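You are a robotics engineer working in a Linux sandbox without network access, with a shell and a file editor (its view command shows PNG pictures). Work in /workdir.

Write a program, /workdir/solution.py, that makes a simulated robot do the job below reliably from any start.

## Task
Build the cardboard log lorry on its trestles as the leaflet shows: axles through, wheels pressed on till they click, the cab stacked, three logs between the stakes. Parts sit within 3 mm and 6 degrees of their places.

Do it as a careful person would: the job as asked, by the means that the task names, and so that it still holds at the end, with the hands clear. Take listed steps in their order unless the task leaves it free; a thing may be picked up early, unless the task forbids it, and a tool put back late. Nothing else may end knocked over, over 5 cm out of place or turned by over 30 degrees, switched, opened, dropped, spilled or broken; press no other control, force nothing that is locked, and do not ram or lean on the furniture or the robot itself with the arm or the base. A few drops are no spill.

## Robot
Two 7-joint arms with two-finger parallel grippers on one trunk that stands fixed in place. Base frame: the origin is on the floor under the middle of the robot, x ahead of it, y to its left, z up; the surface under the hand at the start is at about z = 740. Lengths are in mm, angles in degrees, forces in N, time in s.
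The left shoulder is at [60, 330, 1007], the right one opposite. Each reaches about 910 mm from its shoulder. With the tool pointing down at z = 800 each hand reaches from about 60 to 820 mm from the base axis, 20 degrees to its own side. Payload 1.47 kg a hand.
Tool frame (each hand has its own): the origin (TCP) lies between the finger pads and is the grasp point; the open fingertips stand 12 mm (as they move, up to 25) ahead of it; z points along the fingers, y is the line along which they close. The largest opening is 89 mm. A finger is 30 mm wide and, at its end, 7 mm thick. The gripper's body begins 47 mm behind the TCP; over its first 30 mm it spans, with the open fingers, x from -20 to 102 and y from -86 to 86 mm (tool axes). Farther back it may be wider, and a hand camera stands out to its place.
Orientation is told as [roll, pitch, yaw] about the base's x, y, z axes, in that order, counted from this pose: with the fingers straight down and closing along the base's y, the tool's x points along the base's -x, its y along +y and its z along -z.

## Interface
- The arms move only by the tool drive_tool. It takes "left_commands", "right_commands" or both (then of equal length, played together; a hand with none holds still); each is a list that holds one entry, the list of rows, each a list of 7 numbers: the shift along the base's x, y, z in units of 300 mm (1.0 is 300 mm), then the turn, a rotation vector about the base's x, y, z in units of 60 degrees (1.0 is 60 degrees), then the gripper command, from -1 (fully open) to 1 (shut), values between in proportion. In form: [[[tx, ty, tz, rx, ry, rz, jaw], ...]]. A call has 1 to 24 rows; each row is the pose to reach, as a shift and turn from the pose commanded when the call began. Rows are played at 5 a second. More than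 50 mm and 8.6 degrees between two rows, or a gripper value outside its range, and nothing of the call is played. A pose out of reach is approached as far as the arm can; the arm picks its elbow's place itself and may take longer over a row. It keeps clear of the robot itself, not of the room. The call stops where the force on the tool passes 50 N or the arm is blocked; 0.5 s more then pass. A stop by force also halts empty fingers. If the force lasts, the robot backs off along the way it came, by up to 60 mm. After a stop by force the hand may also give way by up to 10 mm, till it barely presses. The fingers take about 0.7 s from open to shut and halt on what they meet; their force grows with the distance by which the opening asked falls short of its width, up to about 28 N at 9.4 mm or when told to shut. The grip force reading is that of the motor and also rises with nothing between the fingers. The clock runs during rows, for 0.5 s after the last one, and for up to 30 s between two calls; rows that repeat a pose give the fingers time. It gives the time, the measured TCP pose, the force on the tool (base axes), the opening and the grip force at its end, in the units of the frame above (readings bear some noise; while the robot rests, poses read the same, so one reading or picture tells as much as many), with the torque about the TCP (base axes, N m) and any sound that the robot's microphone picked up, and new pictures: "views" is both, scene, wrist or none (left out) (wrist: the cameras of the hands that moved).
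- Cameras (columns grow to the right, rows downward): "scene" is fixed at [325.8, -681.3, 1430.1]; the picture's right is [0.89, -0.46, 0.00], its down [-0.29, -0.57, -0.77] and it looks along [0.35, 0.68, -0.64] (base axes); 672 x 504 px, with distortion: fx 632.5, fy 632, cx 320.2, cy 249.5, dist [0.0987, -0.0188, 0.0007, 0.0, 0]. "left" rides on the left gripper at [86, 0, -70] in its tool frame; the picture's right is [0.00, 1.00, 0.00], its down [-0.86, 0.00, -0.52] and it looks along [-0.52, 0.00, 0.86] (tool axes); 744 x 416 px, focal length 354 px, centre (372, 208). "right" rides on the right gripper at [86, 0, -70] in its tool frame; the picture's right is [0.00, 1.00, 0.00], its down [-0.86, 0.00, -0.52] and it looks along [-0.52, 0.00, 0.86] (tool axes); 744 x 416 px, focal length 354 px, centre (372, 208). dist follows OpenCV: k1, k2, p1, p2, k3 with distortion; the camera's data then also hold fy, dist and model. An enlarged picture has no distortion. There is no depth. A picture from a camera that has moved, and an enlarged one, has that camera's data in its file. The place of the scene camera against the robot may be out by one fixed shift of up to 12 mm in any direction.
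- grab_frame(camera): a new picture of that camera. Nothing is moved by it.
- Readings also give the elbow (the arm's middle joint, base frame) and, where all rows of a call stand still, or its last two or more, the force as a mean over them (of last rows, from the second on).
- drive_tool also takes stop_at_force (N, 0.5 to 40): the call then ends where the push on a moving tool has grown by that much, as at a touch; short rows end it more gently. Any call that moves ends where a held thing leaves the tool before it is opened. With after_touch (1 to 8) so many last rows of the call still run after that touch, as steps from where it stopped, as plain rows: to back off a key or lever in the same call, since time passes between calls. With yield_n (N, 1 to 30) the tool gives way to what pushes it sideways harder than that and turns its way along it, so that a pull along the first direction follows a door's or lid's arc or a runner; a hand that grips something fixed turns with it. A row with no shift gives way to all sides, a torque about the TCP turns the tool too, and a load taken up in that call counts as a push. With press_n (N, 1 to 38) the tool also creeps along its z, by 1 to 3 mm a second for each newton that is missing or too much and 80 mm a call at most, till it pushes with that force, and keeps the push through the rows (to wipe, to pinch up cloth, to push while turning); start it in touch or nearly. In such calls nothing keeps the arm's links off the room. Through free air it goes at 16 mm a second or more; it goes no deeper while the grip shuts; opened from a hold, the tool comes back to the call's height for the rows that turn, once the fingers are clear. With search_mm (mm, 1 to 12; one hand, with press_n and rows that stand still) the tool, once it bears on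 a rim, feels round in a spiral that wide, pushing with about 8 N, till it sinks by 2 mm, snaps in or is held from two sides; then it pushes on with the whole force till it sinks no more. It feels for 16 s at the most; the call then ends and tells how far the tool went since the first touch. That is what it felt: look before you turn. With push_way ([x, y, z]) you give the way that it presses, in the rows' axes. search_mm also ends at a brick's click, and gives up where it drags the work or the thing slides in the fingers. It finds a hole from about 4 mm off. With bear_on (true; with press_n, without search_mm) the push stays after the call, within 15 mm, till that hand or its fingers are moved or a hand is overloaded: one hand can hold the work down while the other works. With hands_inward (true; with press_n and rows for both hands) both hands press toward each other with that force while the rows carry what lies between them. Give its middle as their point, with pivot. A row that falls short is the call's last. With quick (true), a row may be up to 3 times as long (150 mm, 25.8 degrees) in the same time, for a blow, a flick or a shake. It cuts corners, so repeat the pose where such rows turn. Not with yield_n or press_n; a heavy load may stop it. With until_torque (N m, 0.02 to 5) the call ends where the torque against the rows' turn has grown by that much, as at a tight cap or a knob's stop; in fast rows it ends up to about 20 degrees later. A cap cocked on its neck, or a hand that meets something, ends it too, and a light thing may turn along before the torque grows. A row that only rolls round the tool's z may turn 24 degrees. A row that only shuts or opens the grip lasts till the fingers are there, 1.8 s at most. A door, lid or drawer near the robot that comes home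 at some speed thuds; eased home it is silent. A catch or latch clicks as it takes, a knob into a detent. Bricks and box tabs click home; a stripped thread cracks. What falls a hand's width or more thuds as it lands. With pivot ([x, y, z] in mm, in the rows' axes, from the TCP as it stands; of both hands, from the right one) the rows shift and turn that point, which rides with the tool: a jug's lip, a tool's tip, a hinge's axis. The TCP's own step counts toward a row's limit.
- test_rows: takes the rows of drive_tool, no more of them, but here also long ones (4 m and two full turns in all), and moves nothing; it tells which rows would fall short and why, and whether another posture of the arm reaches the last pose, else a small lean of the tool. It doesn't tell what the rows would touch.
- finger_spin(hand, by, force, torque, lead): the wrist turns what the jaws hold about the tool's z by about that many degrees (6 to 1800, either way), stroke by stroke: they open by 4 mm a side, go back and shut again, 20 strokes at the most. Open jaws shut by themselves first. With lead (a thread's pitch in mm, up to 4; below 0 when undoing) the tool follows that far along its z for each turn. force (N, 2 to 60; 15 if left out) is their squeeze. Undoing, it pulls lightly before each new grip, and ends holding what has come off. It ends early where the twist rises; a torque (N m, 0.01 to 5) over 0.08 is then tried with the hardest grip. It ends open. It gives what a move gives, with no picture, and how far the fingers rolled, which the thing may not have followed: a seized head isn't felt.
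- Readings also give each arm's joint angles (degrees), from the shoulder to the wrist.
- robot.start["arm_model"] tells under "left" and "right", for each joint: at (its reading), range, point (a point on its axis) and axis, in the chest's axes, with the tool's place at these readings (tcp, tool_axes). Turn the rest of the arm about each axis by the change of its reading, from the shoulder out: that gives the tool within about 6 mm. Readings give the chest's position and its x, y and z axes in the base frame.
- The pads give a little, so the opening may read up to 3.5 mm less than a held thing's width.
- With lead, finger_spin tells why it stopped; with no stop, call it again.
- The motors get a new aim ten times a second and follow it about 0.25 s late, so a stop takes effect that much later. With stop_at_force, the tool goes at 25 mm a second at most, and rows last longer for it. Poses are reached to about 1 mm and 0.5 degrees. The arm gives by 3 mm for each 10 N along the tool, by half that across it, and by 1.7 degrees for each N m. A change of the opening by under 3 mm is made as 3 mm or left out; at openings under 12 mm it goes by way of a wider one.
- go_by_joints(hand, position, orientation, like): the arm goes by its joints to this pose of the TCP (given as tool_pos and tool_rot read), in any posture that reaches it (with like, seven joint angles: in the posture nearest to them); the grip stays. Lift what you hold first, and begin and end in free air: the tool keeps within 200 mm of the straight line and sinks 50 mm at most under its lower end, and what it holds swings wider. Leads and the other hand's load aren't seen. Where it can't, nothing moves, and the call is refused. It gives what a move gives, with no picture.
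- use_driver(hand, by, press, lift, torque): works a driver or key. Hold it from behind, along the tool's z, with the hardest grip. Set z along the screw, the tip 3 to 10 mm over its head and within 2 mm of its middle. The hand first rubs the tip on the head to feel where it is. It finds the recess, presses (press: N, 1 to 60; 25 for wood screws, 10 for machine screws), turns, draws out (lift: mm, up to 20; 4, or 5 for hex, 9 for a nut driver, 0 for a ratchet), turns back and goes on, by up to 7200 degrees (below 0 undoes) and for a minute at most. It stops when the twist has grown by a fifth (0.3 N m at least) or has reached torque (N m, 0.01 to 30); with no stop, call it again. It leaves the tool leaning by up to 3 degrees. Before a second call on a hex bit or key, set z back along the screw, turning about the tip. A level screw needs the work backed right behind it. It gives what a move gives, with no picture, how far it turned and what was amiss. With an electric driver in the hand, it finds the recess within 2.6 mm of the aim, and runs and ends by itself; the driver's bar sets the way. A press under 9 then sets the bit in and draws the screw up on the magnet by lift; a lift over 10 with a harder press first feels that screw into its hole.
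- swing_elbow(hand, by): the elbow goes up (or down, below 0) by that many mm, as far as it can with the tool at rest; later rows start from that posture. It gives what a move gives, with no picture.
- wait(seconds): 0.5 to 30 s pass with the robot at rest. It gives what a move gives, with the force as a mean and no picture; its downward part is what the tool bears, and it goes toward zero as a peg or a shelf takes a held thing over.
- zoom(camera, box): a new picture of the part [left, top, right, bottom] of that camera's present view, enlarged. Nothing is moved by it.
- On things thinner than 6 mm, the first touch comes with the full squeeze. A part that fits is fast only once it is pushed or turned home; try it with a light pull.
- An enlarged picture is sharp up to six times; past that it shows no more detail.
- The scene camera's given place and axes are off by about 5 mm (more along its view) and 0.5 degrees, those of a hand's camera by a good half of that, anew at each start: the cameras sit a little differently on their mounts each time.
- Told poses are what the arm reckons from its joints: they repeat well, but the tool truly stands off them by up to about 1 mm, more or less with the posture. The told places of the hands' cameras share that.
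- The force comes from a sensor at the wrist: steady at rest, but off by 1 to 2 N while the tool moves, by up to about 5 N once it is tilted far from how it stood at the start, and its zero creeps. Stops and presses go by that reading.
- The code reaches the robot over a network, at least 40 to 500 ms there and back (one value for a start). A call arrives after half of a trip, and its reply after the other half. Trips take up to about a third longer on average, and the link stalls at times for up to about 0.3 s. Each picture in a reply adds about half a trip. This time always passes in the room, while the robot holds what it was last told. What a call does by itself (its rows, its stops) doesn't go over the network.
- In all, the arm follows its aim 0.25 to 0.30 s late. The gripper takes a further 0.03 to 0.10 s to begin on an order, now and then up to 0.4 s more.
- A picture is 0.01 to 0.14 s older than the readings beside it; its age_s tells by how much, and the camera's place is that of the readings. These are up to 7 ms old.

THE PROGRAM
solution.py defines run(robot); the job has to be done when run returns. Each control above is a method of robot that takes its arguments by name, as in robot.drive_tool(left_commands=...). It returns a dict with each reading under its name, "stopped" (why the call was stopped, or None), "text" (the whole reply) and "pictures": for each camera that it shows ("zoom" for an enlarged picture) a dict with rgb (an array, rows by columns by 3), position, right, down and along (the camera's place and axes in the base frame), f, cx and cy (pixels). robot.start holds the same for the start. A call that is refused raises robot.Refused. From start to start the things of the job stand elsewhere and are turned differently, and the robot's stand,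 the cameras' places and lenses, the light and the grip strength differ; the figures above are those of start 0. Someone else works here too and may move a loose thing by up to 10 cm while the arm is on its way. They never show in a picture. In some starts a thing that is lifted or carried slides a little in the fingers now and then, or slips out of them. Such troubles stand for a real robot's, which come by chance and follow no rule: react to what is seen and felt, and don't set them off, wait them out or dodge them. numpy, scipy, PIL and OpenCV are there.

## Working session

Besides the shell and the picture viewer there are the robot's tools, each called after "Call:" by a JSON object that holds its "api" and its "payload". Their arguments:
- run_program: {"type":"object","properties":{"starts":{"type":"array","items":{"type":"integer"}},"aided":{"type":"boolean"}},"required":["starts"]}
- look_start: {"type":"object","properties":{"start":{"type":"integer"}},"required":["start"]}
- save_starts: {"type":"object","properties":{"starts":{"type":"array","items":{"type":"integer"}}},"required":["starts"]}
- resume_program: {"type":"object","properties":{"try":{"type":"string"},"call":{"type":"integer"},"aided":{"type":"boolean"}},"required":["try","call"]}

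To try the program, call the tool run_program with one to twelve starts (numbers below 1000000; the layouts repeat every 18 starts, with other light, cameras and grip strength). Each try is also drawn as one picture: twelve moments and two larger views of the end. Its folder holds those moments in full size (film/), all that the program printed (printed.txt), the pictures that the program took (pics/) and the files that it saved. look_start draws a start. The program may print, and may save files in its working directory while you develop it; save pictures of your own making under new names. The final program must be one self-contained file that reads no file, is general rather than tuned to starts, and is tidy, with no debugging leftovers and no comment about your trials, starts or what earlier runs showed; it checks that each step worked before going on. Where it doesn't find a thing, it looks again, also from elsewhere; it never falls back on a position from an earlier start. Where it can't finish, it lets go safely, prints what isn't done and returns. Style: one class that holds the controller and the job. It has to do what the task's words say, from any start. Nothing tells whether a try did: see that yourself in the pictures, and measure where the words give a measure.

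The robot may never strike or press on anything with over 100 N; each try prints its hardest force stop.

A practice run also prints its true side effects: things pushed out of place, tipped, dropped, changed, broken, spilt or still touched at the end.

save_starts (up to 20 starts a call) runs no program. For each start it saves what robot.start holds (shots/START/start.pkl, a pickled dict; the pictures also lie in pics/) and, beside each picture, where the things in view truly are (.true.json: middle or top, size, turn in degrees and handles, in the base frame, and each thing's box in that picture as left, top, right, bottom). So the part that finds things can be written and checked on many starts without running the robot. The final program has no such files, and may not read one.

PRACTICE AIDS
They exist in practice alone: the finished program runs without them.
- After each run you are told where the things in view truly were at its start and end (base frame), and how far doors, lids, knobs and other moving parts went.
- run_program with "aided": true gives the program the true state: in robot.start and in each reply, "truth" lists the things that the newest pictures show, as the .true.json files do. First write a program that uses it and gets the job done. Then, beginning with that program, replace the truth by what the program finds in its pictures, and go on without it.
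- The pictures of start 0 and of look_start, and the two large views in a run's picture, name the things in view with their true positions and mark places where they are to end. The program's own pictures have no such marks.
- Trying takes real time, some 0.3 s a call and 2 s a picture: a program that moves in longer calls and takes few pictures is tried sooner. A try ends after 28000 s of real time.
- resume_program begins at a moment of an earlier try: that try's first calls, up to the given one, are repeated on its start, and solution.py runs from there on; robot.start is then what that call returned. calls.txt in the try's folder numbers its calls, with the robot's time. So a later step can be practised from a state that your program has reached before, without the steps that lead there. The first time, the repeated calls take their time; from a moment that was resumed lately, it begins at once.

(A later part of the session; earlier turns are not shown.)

View /tmp/m.png

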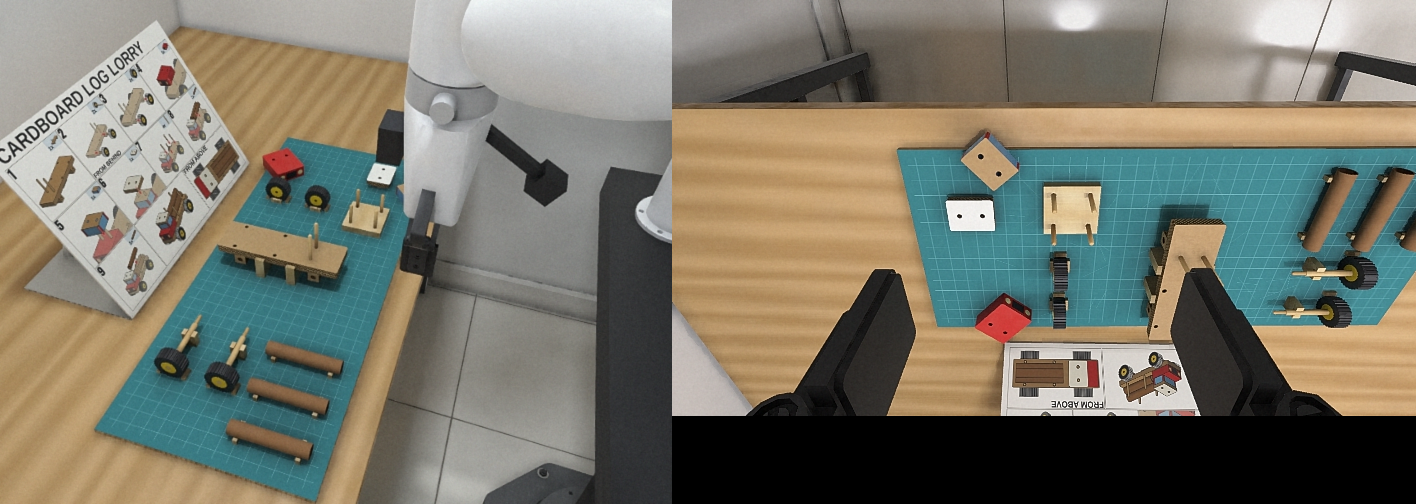

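```bash
cd /workdir/dev; wc -l *.py; cat a_geom.py
```

```text
   628 a_geom.py
   133 b_ctrl.py
    93 b_kit.py
   352 c_ctrl.py
   313 d_job.py
    34 data.py
    44 dbg.py
    24 e1.py
    25 e2.py
    30 e3.py
    36 e4.py
     8 e5.py
    13 e6.py
    57 lib0.py
    44 meas.py
    10 mont.py
   374 old_a_geom.py
   133 old_b_ctrl.py
    20 t_col.py
    20 t_find.py
    20 t_grid.py
     7 t_l.py
    15 t_loc.py
   128 vis0.py
  2561 total
"""Build the cardboard log lorry on its trestles.

All places are in the frame of the cutting mat: origin in the middle of its top, x along its short
side (away from the robot), z up. Every hand picture is located on the mat's printed grid, and parts
are located by fitting their outlines to the pictures. Poses are 4 x 4 matrices; mm, degrees, N.
"""
from types import SimpleNamespace

import cv2
import numpy as np
from scipy.ndimage import gaussian_filter1d
from scipy.optimize import least_squares
from scipy.spatial.transform import Rotation

X, Y, Z = np.eye(3)
DOWN = np.diag([-1.0, 1.0, -1.0, 1.0])
SIDE = {"left": 1, "right": -1}
OTHER = {"left": "right", "right": "left"}

SHOULDERS = {"left": np.array([60.0, 330.0, 1007.0]), "right": np.array([60.0, -330.0, 1007.0])}
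WRIST = (247.0, 76.0)          # the wrist's centre: behind the TCP, and beside the tool's axis
GIVE = 0.15                    # how the arm gives across the tool, mm per N; twice that along it
WIDE_OPEN = 89.0
TOUCH, FIRM = 4.0, 8.0         # forces at which careful moves stop

TABLE_TOP, MAT_THICKNESS, MAT_HALF, GRID = 740.0, 8.0, np.array([150.0, 350.0]), 20.0

# The chassis' origin lies at mat level under its middle, with x toward the lorry's rear.
DECK_TOP, DECK_HALF = 44.8, (100.0, 30.0)
BORE_X, BORE_Z = (-62.0, 62.0), 23.2
DOWEL_X, DOWEL_Y, DOWEL_TOP = -52.0, 14.0, 95.8
SOCKETS, SOCKET_DEPTH = [(4.0, 23.8), (72.0, 23.8), (4.0, -23.8), (72.0, -23.8)], 12.0
LOG_X = 38.0
# Wheels and axles have their origin in the wheel's middle; an axle's shaft points along -y.
TYRE, WHEEL_HALF, HUB, WHEEL_Y = 21.5, 9.0, 11.0, 39.6
SHOULDER, AXLE_TIP = 70.2, 87.0
# Cab blocks have their origin on the underside between the holes: front, rear, half width, height.
BLOCKS = {"bonnet": (-46.0, 22.0, 28.0, 22.4), "window": (-20.0, 20.0, 26.0, 20.2), "roof": (-22.0, 22.0, 28.0, 9.0)}
# Stakes and logs have their origin in the middle and lie along y: radius, half length.
RODS = {"stake": (3.0, 25.0), "log": (10.0, 55.0)}
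KIT = {"bonnet": 1, "roof": 1, "window": 1, "log": 3, "axle": 2, "wheel": 2, "stake": 4}
# By how much the fingers are told to close under a part's width.
SQUEEZE = {"bonnet": 5.0, "window": 5.0, "roof": 5.0, "log": 3.5, "stake": 10.0, "wheel": 15.0, "axle": 15.0}

# The kit's colours in a picture that is balanced on the mat.
TEAL, SHADE, BLUE, RED, WOOD, BROWN, WHITE, BLACK, YELLOW = range(9)
PALETTE = np.array([(60, 135, 140), (28, 60, 66), (54, 91, 110), (190, 65, 60), (180, 168, 116), (135, 112, 76),
                    (216, 240, 226), (38, 43, 46), (130, 130, 40)], np.float32)
MAIN_COLOUR = {"chassis": WOOD, "bonnet": RED, "window": WOOD, "roof": WHITE, "log": BROWN, "stake": WOOD,
               "wheel": BLACK, "axle": BLACK}
# What an outline looks like: a change of colour, the rim of a dark hole, a thin light line.
EDGE, HOLE, LINE = range(3)


# ---------------------------------------------------------------------------------------------- poses

def pose(place=(0, 0, 0), turn=(0, 0, 0)):
    """The pose with that origin and rotation vector."""
    out = np.eye(4)
    out[:3, :3] = cv2.Rodrigues(np.radians(np.array(turn, float)))[0]
    out[:3, 3] = place
    return out


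def inv(frame):
    return np.linalg.inv(frame)


def apply(frame, points):
    return np.asarray(points, float) @ frame[:3, :3].T + frame[:3, 3]


def turn_of(frame):
    return Rotation.from_matrix(frame[:3, :3]).as_rotvec(degrees=True)


def heading(vector):
    return np.degrees(np.arctan2(vector[1], vector[0]))


def norm(vectors):
    return np.linalg.norm(vectors, axis=-1)


def unit(vectors):
    return vectors / np.maximum(norm(vectors), 1e-9)[..., None]


def angle(a, b):
    return np.degrees(np.arccos(np.clip(unit(a) @ unit(b), -1, 1)))


def swing(a, b):
    """The shortest rotation vector that takes direction a to direction b."""
    return unit(np.cross(a, b)) * angle(a, b)


def moved(frame, shift=(0, 0, 0), turn=(0, 0, 0)):
    """The frame, shifted and turned about its own origin; both are given in the outer axes."""
    out = pose(turn=turn) @ frame
    out[:3, 3] = frame[:3, 3] + shift
    return out


def tool_at(place, yaw=0.0, lean=(0, 0, 0)):
    """The tool pointing down at that place, yawed and then leant by a rotation vector."""
    return pose(place, lean) @ pose(turn=yaw * Z) @ DOWN


def yaw_and_lean(tool):
    lean = swing(-Z, tool[:3, 2])
    return heading((pose(turn=-lean) @ tool @ DOWN)[:3, 0]), lean


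def fingertip(opening):
    """How far the fingertips stand ahead of the TCP; the linkage carries them forward as they shut."""
    return np.sqrt(55.0 ** 2 - ((opening - 18.0) / 2) ** 2) - 29.8


def lattice(*axes):
    return np.stack(np.meshgrid(*axes, indexing="ij"), axis=-1).reshape(-1, len(axes))


# ---------------------------------------------------------------------------------------------- solids
# A box is (pose, low corner, high corner).

def box(frame, low, high):
    return frame, np.minimum(low, high).astype(float), np.maximum(low, high).astype(float)


def part_boxes(kind, frame):
    if kind == "chassis":
        return ([box(frame, (-DECK_HALF[0], -DECK_HALF[1], 32), (*DECK_HALF, DECK_TOP))]
                + [box(frame, (x - 9, -DECK_HALF[1], 14), (x + 9, DECK_HALF[1], 32)) for x in BORE_X]
                + [box(frame, (s * 18, -35, 0), (s * 33, 35, 38)) for s in (-1, 1)]
                + [box(frame, (DOWEL_X - 3, s * DOWEL_Y - 3, DECK_TOP), (DOWEL_X + 3, s * DOWEL_Y + 3, DOWEL_TOP))
                   for s in (-1, 1)])
    if kind in BLOCKS:
        front, rear, half, height = BLOCKS[kind]
        return [box(frame, (front, -half, 0), (rear, half, height))]
    if kind in RODS:
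        radius, half = RODS[kind]
        return [box(frame, (-radius, -half, -radius), (radius, half, radius))]
    wheel = box(frame, (-TYRE, -WHEEL_HALF, -TYRE), (TYRE, WHEEL_HALF, TYRE))
    return [wheel, box(frame, (-4, -AXLE_TIP, -4), (4, 0, 4))] if kind == "axle" else [wheel]


def finger_boxes(tool, opening, margin=0.0):
    tip, gap = fingertip(opening), opening / 2
    return [box(tool, (-half - margin, s * (gap + inner), z0), (half + margin, s * (gap + outer + margin), z1 + margin))
            for s in (-1, 1)
            for inner, outer, z0, z1, half in ((0, 7.5, tip - 12, tip, 15), (0, 13, tip - 40, tip - 12, 15),
                                               (2, 30, tip - 70, tip - 40, 17))]


def hand_boxes(tool, opening, margin=0.0):
    """The fingers, the gripper's body, its camera, the box on its far side, and the wrist."""
    return finger_boxes(tool, opening, margin) + [
        box(tool, (-22, -86, -77), (22, 86, -47)), box(tool, (22, -50, -95), (102, 50, -47)),
        box(tool, (-72, -30, -145), (0, 30, -95)), box(tool, (-46, -60, -300), (46, 60, -77))]


def skin(boxes):
    """Points all over the boxes, closer together on small ones."""
    clouds = []
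    for frame, low, high in boxes:
        spacing = np.clip(np.sort(high - low)[1] / 3.5, 4, 25)
        points = lattice(*(np.linspace(a, b, int(np.ceil((b - a) / spacing)) + 1) for a, b in zip(low, high)))
        clouds.append(apply(frame, points[((points == low) | (points == high)).any(axis=1)]))
    return np.vstack(clouds)


def distances(points, boxes):
    """Each point's distance from the nearest box; below zero inside one."""
    out = np.full(points.shape[:-1], np.inf)
    for frame, low, high in boxes:
        beyond = abs((points - frame[:3, 3]) @ frame[:3, :3] - (low + high) / 2) - (high - low) / 2
        out = np.minimum(out, norm(np.maximum(beyond, 0)) + np.minimum(beyond.max(axis=-1), 0))
    return out


def gaps(points, boxes):
    """For each box, its distance from the nearest point; far ones are only estimated."""
    middle, out = points.mean(axis=0), []
    radius = norm(points - middle).max()
    for solid in boxes:
        rough = distances(middle, [solid]) - radius
        out.append(rough if rough > 50 else distances(points, [solid]).min())
    return np.array(out)


def hidden(points, eye, boxes):
    """Which points have one of the boxes between them and the eye."""
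    if not boxes:
        return np.zeros(len(points), bool)
    frames, low, high = (np.array(column) for column in zip(*boxes))
    start = (eye - frames[:, None, :3, 3]) @ frames[:, :3, :3]
    way = (points - eye) @ frames[:, :3, :3]
    way[abs(way) < 1e-9] = 1e-9
    a, b = (low[:, None] - start) / way, (high[:, None] - start) / way
    enter, leave = np.minimum(a, b).max(axis=2), np.maximum(a, b).min(axis=2)
    return ((enter < leave) & (leave > 0) & (enter < 0.99)).any(axis=0)


def middle_of(kind):
    _, low, high = part_boxes(kind, np.eye(4))[0]
    return (low + high) / 2


# The mat, the table, and the room behind the mat in which the leaflet leans.
SURROUNDINGS = [box(np.eye(4), (*-MAT_HALF, -50), (*MAT_HALF, 0)),
                box(np.eye(4), (-900, -900, -90), (900, 900, -MAT_THICKNESS)),
                box(pose((MAT_HALF[0] + 55, 0, 0), 20 * Y), (0, -500, 0), (300, 500, 320))]


# ---------------------------------------------------------------------------------------------- outlines
# An outline is an array of rows: point (3), tangent (3), outward direction (3), look, colour inside.

def trace(points, tangents, outward, look, colour):
    return np.column_stack([*np.broadcast_arrays(points, tangents, outward), np.tile([look, colour], (len(points), 1))])


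def line(start, end, outward, colour, count):
    start, end = np.array(start, float), np.array(end, float)
    return trace(np.linspace(start, end, count), unit(end - start), outward, EDGE, colour)


def ring(centre, axis, radius, colour, count, look=EDGE):
    steps = np.linspace(0, 2 * np.pi, count, endpoint=False)[:, None]
    across = np.cross(axis, X)
    radial, tangents = np.cos(steps) * X + np.sin(steps) * across, np.cos(steps) * across - np.sin(steps) * X
    return trace(centre + radius * radial, tangents, -radial if look == HOLE else radial, look, colour)


def flanks(start, end, radius, eye, colour, count):
    """The two sides of a cylinder as the eye sees them."""
    axis = unit(end - start)
    to_eye = eye - start - axis * ((eye - start) @ axis)
    share = min(radius / max(norm(to_eye), 1e-9), 0.99)
    sides = [share * unit(to_eye) + s * np.sqrt(1 - share ** 2) * np.cross(axis, unit(to_eye)) for s in (-1, 1)]
    return np.vstack([line(start + radius * side, end + radius * side, side, colour, count) for side in sides])


def rod_end(centre, axis, radius, eye, colour, count, chamfer=(0.0, 0.0)):
    """The outer contour of a cylinder's end; the axis points out of it."""
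    to_eye = unit(eye - centre)
    if -axis @ to_eye * np.hypot(*chamfer) > chamfer[1]:
        rows = ring(centre - chamfer[1] * axis, axis, radius, colour, count)
    else:
        rows = ring(centre, axis, radius - chamfer[0], colour, count)
    away = rows[:, 6:9] @ unit(to_eye - axis * (axis @ to_eye)) * np.sign(axis @ to_eye)
    rows[:, 6:9] += axis
    return rows[away < (-0.6 if chamfer[0] else -0.2)]


def rim(x0, x1, half, z, colour, spacing):
    """A level rectangle without its rounded corners."""
    nx, ny = int((x1 - x0) / spacing), int(2 * half / spacing)
    return np.vstack([line((x0 + 4, s * half, z), (x1 - 4, s * half, z), s * Y, colour, nx) for s in (-1, 1)]
                     + [line((x, 4 - half, z), (x, half - 4, z), s * X, colour, ny) for x, s in ((x0, -1), (x1, 1))])


def grid_outline():
    reach = MAT_HALF - 12
    rows = []
    for across, along in ((0, 1), (1, 0)):
        steps = np.arange(-MAT_HALF[along], MAT_HALF[along], 4.0) + 2
        for at in np.arange(GRID - MAT_HALF[across], reach[across], GRID):
            points = at * np.eye(3)[across] + steps[abs(steps) < reach[along], None] * np.eye(3)[along]
            clear = abs(points[:, along] % GRID - GRID / 2) > 1
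            rows.append(trace(points[clear], np.eye(3)[along], np.eye(3)[across], LINE, TEAL))
    return np.vstack(rows)


GRID_OUTLINE = grid_outline()


def chassis_outline(eye):
    rows = [rim(-DECK_HALF[0], DECK_HALF[0], DECK_HALF[1], DECK_TOP, WOOD, 3.0)]
    rows += [ring(np.array([x, y, DECK_TOP]), Z, 3.1, WOOD, 16, HOLE) for x, y in SOCKETS]
    feet = [np.array([DOWEL_X, s * DOWEL_Y, DECK_TOP]) for s in (-1, 1)]
    return np.vstack(rows + [flanks(foot + 20 * Z, foot + 47 * Z, 3.0, eye, WOOD, 10) for foot in feet])


def block_outline(kind, eye):
    front, rear, half, height = BLOCKS[kind]
    rows = []
    for z, out in ((height, Z), (0.0, -Z)):
        edges = rim(front, rear, half, z, MAIN_COLOUR[kind], 2.5)
        if (eye[2] - z) * out[2] > 0:
            rows += [edges] + [ring(np.array([0, s * DOWEL_Y, z]), Z, 3.3, MAIN_COLOUR[kind], 20, HOLE) for s in (-1, 1)]
        elif kind != "roof":
            edges = edges[(unit(eye - edges[:, :3]) * edges[:, 6:9]).sum(axis=1) > 0.2][::2]
            edges[:, 6:9], edges[:, 10] = out, BLUE if kind == "window" else RED
            rows.append(edges)
    return np.vstack(rows + [np.zeros((0, 11))])


def wheel_outline(kind, eye):
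    rows = [flanks(-7 * Y, 7 * Y, TYRE, eye, BLACK, 6)]
    rows += [rod_end(s * WHEEL_HALF * Y, s * Y, TYRE - 0.2, eye, BLACK, 36) for s in (-1, 1)]
    face = np.sign(eye[1]) * WHEEL_HALF * Y
    if unit(eye - face)[1] * np.sign(eye[1]) > 0.3:
        rows.append(ring(face, Y, HUB, YELLOW, 36))
        if kind == "wheel":
            rows.append(ring(face, Y, 2.65, YELLOW, 12, HOLE))
    if kind == "axle":
        shaft = np.vstack([flanks(-(WHEEL_HALF + 8) * Y, (2 - SHOULDER) * Y, 4.0, eye, WOOD, 24),
                           flanks(-(SHOULDER + 3) * Y, (2.5 - AXLE_TIP) * Y, 2.5, eye, WOOD, 10),
                           rod_end(-AXLE_TIP * Y, -Y, 2.5, eye, WOOD, 24, (1.1, 1.7))])
        rows.append(shaft[~hidden(shaft[:, :3], eye, part_boxes("wheel", np.eye(4)))])
    return np.vstack(rows)


def outline(kind, eye):
    """The edges of a part that an eye (given in the part's frame) can see."""
    if kind == "mat":
        return GRID_OUTLINE
    if kind == "chassis":
        return chassis_outline(eye)
    if kind in BLOCKS:
        return block_outline(kind, eye)
    if kind not in RODS:
        return wheel_outline(kind, eye)
    (radius, half), colour = RODS[kind], MAIN_COLOUR[kind]
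    chamfer = (1.1, 1.7) if kind == "stake" else (0.0, 0.0)
    return np.vstack([flanks((3 - half) * Y, (half - 3) * Y, radius, eye, colour, 22)]
                     + [rod_end(s * half * Y, s * Y, radius, eye, colour, 24, chamfer) for s in (-1, 1)])


# ---------------------------------------------------------------------------------------------- pictures
< truncated lines 358-363 >
...ose[:3, 3]) @ view.pose[:3, :3]
    return local[..., :2] / np.maximum(local[..., 2:], 1.0) * view.f + view.centre, local[..., 2]


def sample(image, pixels, method=cv2.INTER_LINEAR):
    pixels = pixels.astype(np.float32)
    return cv2.remap(image, pixels[..., 0], pixels[..., 1], method, borderMode=cv2.BORDER_REPLICATE)


def in_picture(view, points, margin=3):
    pixels, depth = project(view, points)
    size = np.array(view.rgb.shape[1::-1])
    inside = (pixels > margin).all(axis=-1) & (pixels < size - 1 - margin).all(axis=-1)
    return inside & (depth > 20) & (norm(points - view.pose[:3, 3]) < view.range)


def is_mat(rgb):
    r, g, b = np.moveaxis(rgb, -1, 0)
    return (g > 1.2 * r) & (b > 1.2 * r) & (b < 1.3 * g) & (g > 35)


def colours_of(rgb):
    """The palette entry that is nearest to each pixel."""
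    def features(values):
        r, g, b = np.moveaxis(np.log(values + 15), -1, 0)
        return np.stack([(g - r) / 0.05, (b - g) / 0.05, np.maximum(r, g) / 0.3], axis=-1)

    mat = is_mat(rgb)
    gain = PALETTE[TEAL] / np.median(rgb[mat], axis=0) if mat.sum() > 2000 else 1.0
    pixels = features(cv2.GaussianBlur(rgb, (0, 0), 0.6) * gain)
    return np.argmin([norm(pixels - entry) for entry in features(PALETTE)], axis=0).astype(np.uint8)


def visible_outline(view, kind, part, others=()):
    """The outline's points in sight: places, pixels, outward normals in the picture, depths, rows."""
    eye = view.pose[:3, 3]
    rows = outline(kind, apply(inv(part), eye))
    points = apply(part, rows[:, :3])
    keep = in_picture(view, points)
    keep[keep] = ~hidden(points[keep], eye, view.blockers + list(others))
    rows, points = rows[keep], points[keep]
    pixels, depth = project(view, points)
    tangents, outward = (project(view, points + 0.1 * rows[:, k:k + 3] @ part[:3, :3].T)[0] - pixels for k in (3, 6))
    normals = unit(tangents)[:, ::-1] * [1, -1]
    normals *= np.where((normals * outward).sum(axis=1) < 0, -1, 1)[:, None]
    return points, pixels, normals, depth, rows


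def edge_offsets(view, pixels, normals, reach, looks):
    """For each outline pixel, how far along its normal the matching edge lies (NaN without one)."""
    span = np.ceil(reach.max()) + 5
    steps = np.arange(-span, span + 0.1, 0.5)
    across = pixels[:, None] + normals[:, None] * steps[:, None]
    along = normals[:, None, ::-1] * [1, -1]
    profile = sum(sample(view.rgb, across + k * along) for k in (-1.5, 0, 1.5)) / 3
    mat = is_mat(profile)
    if looks[0] == LINE:
        light = np.log(profile.sum(axis=2) + 10)
        strength = -gaussian_filter1d(light, 2.6, axis=1, order=2, mode="nearest", truncate=6) * 2500
        fitting = np.roll(mat, 8, axis=1) & np.roll(mat, -8, axis=1)
    else:
        slope = -2 * gaussian_filter1d(profile, 2, axis=1, order=1, mode="nearest")
        strength = norm(slope)
        fitting = (looks[:, None] == EDGE) | (slope.sum(axis=2) > 0.3 * strength)
        fitting &= ~(np.roll(mat, 4, axis=1) & np.roll(mat, -4, axis=1)
                     & (np.roll(profile[..., 2] / (profile[..., 1] + 1), 4, axis=1) < 1.2))
    peak = (strength >= np.roll(strength, 1, axis=1)) & (strength > np.roll(strength, -1, axis=1))
    peak &= fitting & (strength > 3) & (abs(steps) <= reach[:, None])
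    best = (peak * np.sqrt(abs(strength)) * np.exp(-(steps / reach[:, None]) ** 2)).argmax(axis=1).clip(1, len(steps) - 2)
    index = np.arange(len(best))
    a, b, c = (strength[index, best + k] for k in (-1, 0, 1))
    return np.where(peak[index, best], steps[best] + 0.25 * (a - c) / np.minimum(a - 2 * b + c, -1e-6), np.nan)


def fit(views, kind, guess, spread, axes=None, others=(), squash=None, reaches=(2.5, 1.5, 0.8, 0.5, 0.5)):
    """Fit a part's outline to the views; `others` are boxes that may hide it.

    The pose may leave the guess by about `spread`: three shifts along `axes` and three turns about them.
    A gripped part may be narrower along the y of those axes, by about the share `squash`.
    Returns the pose, the share of the outline in sight that lies on edges, and the number of such points.
    """
    axes = pose(guess[:3, 3]) if axes is None else axes
    to_axes = np.eye(7)
    to_axes[:6, :6] = np.kron(np.eye(2), axes[:3, :3].T)
    to_axes[:3, 3:6] = axes[:3, :3].T @ np.radians(np.cross(np.eye(3), axes[:3, 3] - guess[:3, 3])).T
    stiffness = to_axes.T @ np.diag(1 / np.square([*spread, 1e-6 if squash is None else 0.05])) @ to_axes
    jaw = axes[:3, 1]
    change, part, matched, total = np.zeros(7), guess, 0, 1
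    for reach in reaches:
        shape = part
        if squash is not None:
            middle = apply(part, middle_of(kind))
            narrow = np.eye(4)
            narrow[:3] -= (squash + change[6]) * np.outer(jaw, [*jaw, -jaw @ middle])
            shape = narrow @ part
        slopes, errors, blurs = [], [], []
        total = 0
        for view in views:
            points, pixels, normals, depth, rows = visible_outline(view, kind, shape, others)
            if len(points) == 0:
                continue
            total += len(points)
            scale = view.f / depth
            offsets = edge_offsets(view, pixels, normals, np.maximum(reach * scale, 1.8), rows[:, 9])
            pull = np.column_stack([normals, -(normals * (pixels - view.centre)).sum(axis=1) / view.f]) @ view.pose[:3, :3].T
            squeeze = np.zeros(len(points)) if squash is None else (pull @ jaw) * ((middle - points) @ jaw)
            found = np.isfinite(offsets)
            slopes.append(np.column_stack([pull, np.radians(np.cross(points - part[:3, 3], pull)), squeeze])[found])
            errors.append((offsets / scale)[found])
            blurs.append(np.hypot(0.2 * reach, 0.35 / scale)[found])
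        if total == 0:
            return guess, 0.0, 0
        slopes, errors, blurs = np.vstack(slopes), np.concatenate(errors), np.concatenate(blurs)
        step = np.zeros(7)
        for softness in (4, 2, 1, 1, 1, 1):
            misses = (errors - slopes @ step) / blurs
            weights = 0.25 / blurs ** 2 / (1 + (misses / softness) ** 2) ** 1.5
            step = np.linalg.solve((slopes.T * weights) @ slopes + stiffness,
                                   slopes.T @ (weights * errors) - stiffness @ change)
        change += step
        part = moved(part, step[:3], step[3:6])
        matched = int((abs(misses) < 2).sum())
    return part, matched / total, matched


def likeness(views, kind, part, shifts, slack, others=()):
    """For each shift of the part, the share of its outline with its colour inside and another outside.

    Also returns the number of outline points in sight.
    """
    hits, total = np.zeros(len(shifts)), 0
    for view in views:
        points, _, normals, depth, rows = visible_outline(view, kind, part, others)
        if len(points) > 2:
            pixels = project(view, points[::2] + shifts[:, None])[0]
            probe = (normals * (slack * view.f / depth)[:, None])[::2]
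            inside, wanted = sample(view.colours, pixels - probe, cv2.INTER_NEAREST), rows[::2, 10]
            own = (inside == wanted) | (np.isin(inside, (WOOD, BROWN)) & np.isin(wanted, (WOOD, BROWN)))
            contrast = abs(sample(view.rgb, pixels - probe) - sample(view.rgb, pixels + probe)).sum(axis=2)
            hits += (own * np.minimum(contrast / 60, 1)).sum(axis=1)
            total += len(probe)
    return hits / max(total, 20), 2 * total


def resting_poses(kind):
    """The ways in which a part can rest on level ground, the likelier first, each with its distinct yaws."""
    half, full = np.arange(0, 180, 6), np.arange(0, 360, 6)
    if kind == "chassis":
        return [(np.eye(4), full)]
    if kind == "axle":
        return [(pose(TYRE * Z), full), (pose(23 * Z, 13.7 * X), full), (pose(WHEEL_HALF * Z, -90 * X), [0])]
    if kind == "wheel":
        return [(pose(TYRE * Z), half), (pose(WHEEL_HALF * Z, 90 * X), [0])]
    if kind in RODS:
        radius, length = RODS[kind]
        rests = [(pose(1.15 * radius * Z), np.arange(0, 180, 4)), (pose(length * Z, 90 * X), [0])]
        return rests if kind == "log" else rests[::-1]
    _, low, high = part_boxes(kind, np.eye(4))[0]
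    if kind == "roof":
        return [(pose(8 * Z), half), (np.eye(4), half)]
    turns = [0 * X, 90 * X, 90 * Y, -90 * Y]
    return [(pose(abs(apply(pose(turn=turn), high - low)[2]) / 2 * Z, turn) @ pose(-middle_of(kind)),
             full if kind == "bonnet" or turn.any() else half) for turn in turns]


def likely_places(views, kind, height, step):
    """Places on and round the mat where most views show the part's colours at that height."""
    xs, ys = (np.arange(-half, half, step) for half in MAT_HALF + (-20 if kind == "chassis" else 70))
    places = lattice(xs, ys, [height])
    own = {WOOD: [WOOD, BROWN], BLACK: [BLACK, YELLOW]}.get(MAIN_COLOUR[kind], [MAIN_COLOUR[kind]])
    votes = sights = blue = teal = 0
    for view in views:
        seen = in_picture(view, places)
        seen[seen] = ~hidden(places[seen], view.pose[:3, 3], view.blockers)
        shown = np.full(len(places), -1)
        shown[seen] = view.colours[tuple(project(view, places[seen])[0].round().astype(int).T[::-1])]
        votes = votes + np.isin(shown, own + [BLUE, RED] * (kind == "window"))
        sights, blue, teal = sights + seen, blue + (shown == BLUE), teal + (shown == TEAL)

    def around(values, width):
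        return cv2.blur(values.reshape(len(xs), len(ys)).astype(np.float32), (int(width / step) | 1,) * 2).ravel()

    _, low, high = part_boxes(kind, np.eye(4))[0]
    likely = around((votes >= 0.6 * sights) & (sights >= 2), 0.6 * (high - low)[:2].min()) > 0.75
    if kind == "window":
        likely &= around(around(blue > 0, 10) > 0.8, 70) > 1e-4
    elif MAIN_COLOUR[kind] in (WOOD, BROWN):
        likely &= around(teal > 0, 120) > 0.02
    return places[likely]


def candidates(views, kind, rest, yaws, others):
    """The poses, best first, in which a part resting that way may stand in the views."""
    slack = 1.5 if kind == "stake" else 3.0
    middle = apply(rest, middle_of(kind))
    places = likely_places(views, kind, middle[2], 1.2 * slack)
    places = places[distances(places, others) > 0]
    tiles = np.unique(places[:, :2] // 36, axis=0, return_inverse=True)[1].ravel()
    found = []
    for tile in range(tiles.max(initial=-1) + 1):
        group = places[tiles == tile]
        centre = group.mean(axis=0)
        near = [view for view in views if in_picture(view, centre)]
        best = (0.0, None)
        for yaw in yaws:
            part = pose(centre, yaw * Z) @ pose(-middle) @ rest
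            scores = likeness(near, kind, part, group - centre, slack)[0]
            if scores.max() > best[0]:
                best = (scores.max(), moved(part, group[scores.argmax()] - centre))
        if best[0] > 0.25:
            found.append(best)
    return [part for _, part in sorted(found, key=lambda entry: -entry[0])]


def find(views, kind, count, others, rests):
    """Up to that many parts of a kind, outside the boxes of the other things."""
    found = []
    for rest, yaws in rests:
        fits = []
        for guess in candidates(views, kind, rest, yaws, others)[:2 * count + 2]:
            part = fit(views, kind, guess, (8, 8, 6, 8, 8, 8), others=others, reaches=(6, 4, 3, 2, 1.2, 0.8))[0]
            score, points = likeness(views, kind, part, np.zeros((1, 3)), 1.5, others)
            fits.append((score[0] * (points > 60), part))
        for score, part in sorted(fits, key=lambda entry: -entry[0]):
            taken = list(others) + [solid for known in found for solid in part_boxes(kind, known)]
            if score > 0.55 and distances(apply(part, [middle_of(kind)]), taken)[0] > 1:
                found.append(part)
            if len(found) == count:
                return found
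    return found


def plan_view(view, image, half, cell):
    """An image laid onto the mat's plane (rows along x), with the cells in sight."""
    xs, ys = (np.arange(-h, h + cell / 2, cell) for h in half)
    points = lattice(xs, ys, [0.0]).reshape(len(xs), len(ys), 3)
    return sample(image, project(view, points)[0]), in_picture(view, points)


def grid_shift(view):
    """By how much (less than half a square) the grid seems shifted from where the view expects it."""
    light = np.log(view.rgb.sum(axis=2) + 10)
    mat = cv2.erode(is_mat(view.rgb).astype(np.uint8), np.ones((7, 7), np.uint8))
    ridges, seen = plan_view(view, (light - cv2.GaussianBlur(light, (0, 0), 2)) * mat, MAT_HALF, 0.5)
    period = int(GRID / 0.5)
    shift = np.zeros(3)
    for axis in (0, 1):
        folded = (ridges * seen).sum(axis=1 - axis)[:-1].reshape(-1, period).sum(axis=0)
        shift[axis] = (gaussian_filter1d(folded, 2.5, mode="wrap").argmax() * 0.5 + GRID / 2) % GRID - GRID / 2
    return shift


def mat_place(views, reach, yaws):
    """The mat's pose within that reach of the origin, from where the views show its colour and where not."""
    cell = 2.0
    evidence = 0
    for view in views:
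        mat, seen = plan_view(view, is_mat(view.rgb).astype(np.float32), MAT_HALF + reach + 30, cell)
        bright = plan_view(view, view.rgb[..., 0], MAT_HALF + reach + 30, cell)[0] > 70
        evidence = evidence + seen * np.where(mat > 0.5, 1.0, -0.6 * bright)
    middle = (np.array(evidence.shape) - 1) / 2
    size = tuple(int(v) + 1 for v in 2 * MAT_HALF[::-1] / cell)
    best = (-np.inf, np.eye(4))
    for yaw in yaws:
        turned = cv2.warpAffine(evidence, cv2.getRotationMatrix2D(tuple(middle[::-1]), -yaw, 1), evidence.shape[::-1])
        score = cv2.boxFilter(turned, -1, size, normalize=False, borderType=cv2.BORDER_CONSTANT)
        place = (np.array(np.unravel_index(score.argmax(), score.shape)) - middle) * cell
        if score.max() > best[0]:
            best = (score.max(), pose(turn=yaw * Z) @ pose((*place, 0)))
    return best[1], best[0] * cell ** 2 / (4 * MAT_HALF.prod())


def locate(view, doubt):
    """Correct the view's pose on the grid. With much doubt (mm), work outward from the nearest lines."""
    points = GRID_OUTLINE[in_picture(view, GRID_OUTLINE[:, :3]), :3]
    if len(points) < 200:
        return False
    guess = view.pose
    for stage, share in enumerate((0.12, 0.3, 0.6, 1.0) if doubt > 2 else (1.0,)):
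        view.range = np.quantile(norm(points - guess[:3, 3]), share) + 1
        if stage == 0 and doubt > 2:
            view.pose = pose(-grid_shift(view)) @ view.pose
        near = pose(points[norm(points - guess[:3, 3]) < view.range].mean(axis=0))
        found, _, count = fit([view], "mat", np.eye(4), doubt * np.array([1, 1, 0.8, 0.1, 0.1, 0.25]), near,
                              reaches=(4, 2.5, 1.2, 0.6, 0.6))
        view.pose = inv(found) @ view.pose
    view.range = np.inf
    if doubt > 6:
        view.pose = pose(-GRID * np.round(mat_place([view], 24, [0])[0][:3, 3] / GRID)) @ view.pose
    if count < 150:
        view.pose = guess
    return count >= 150
```

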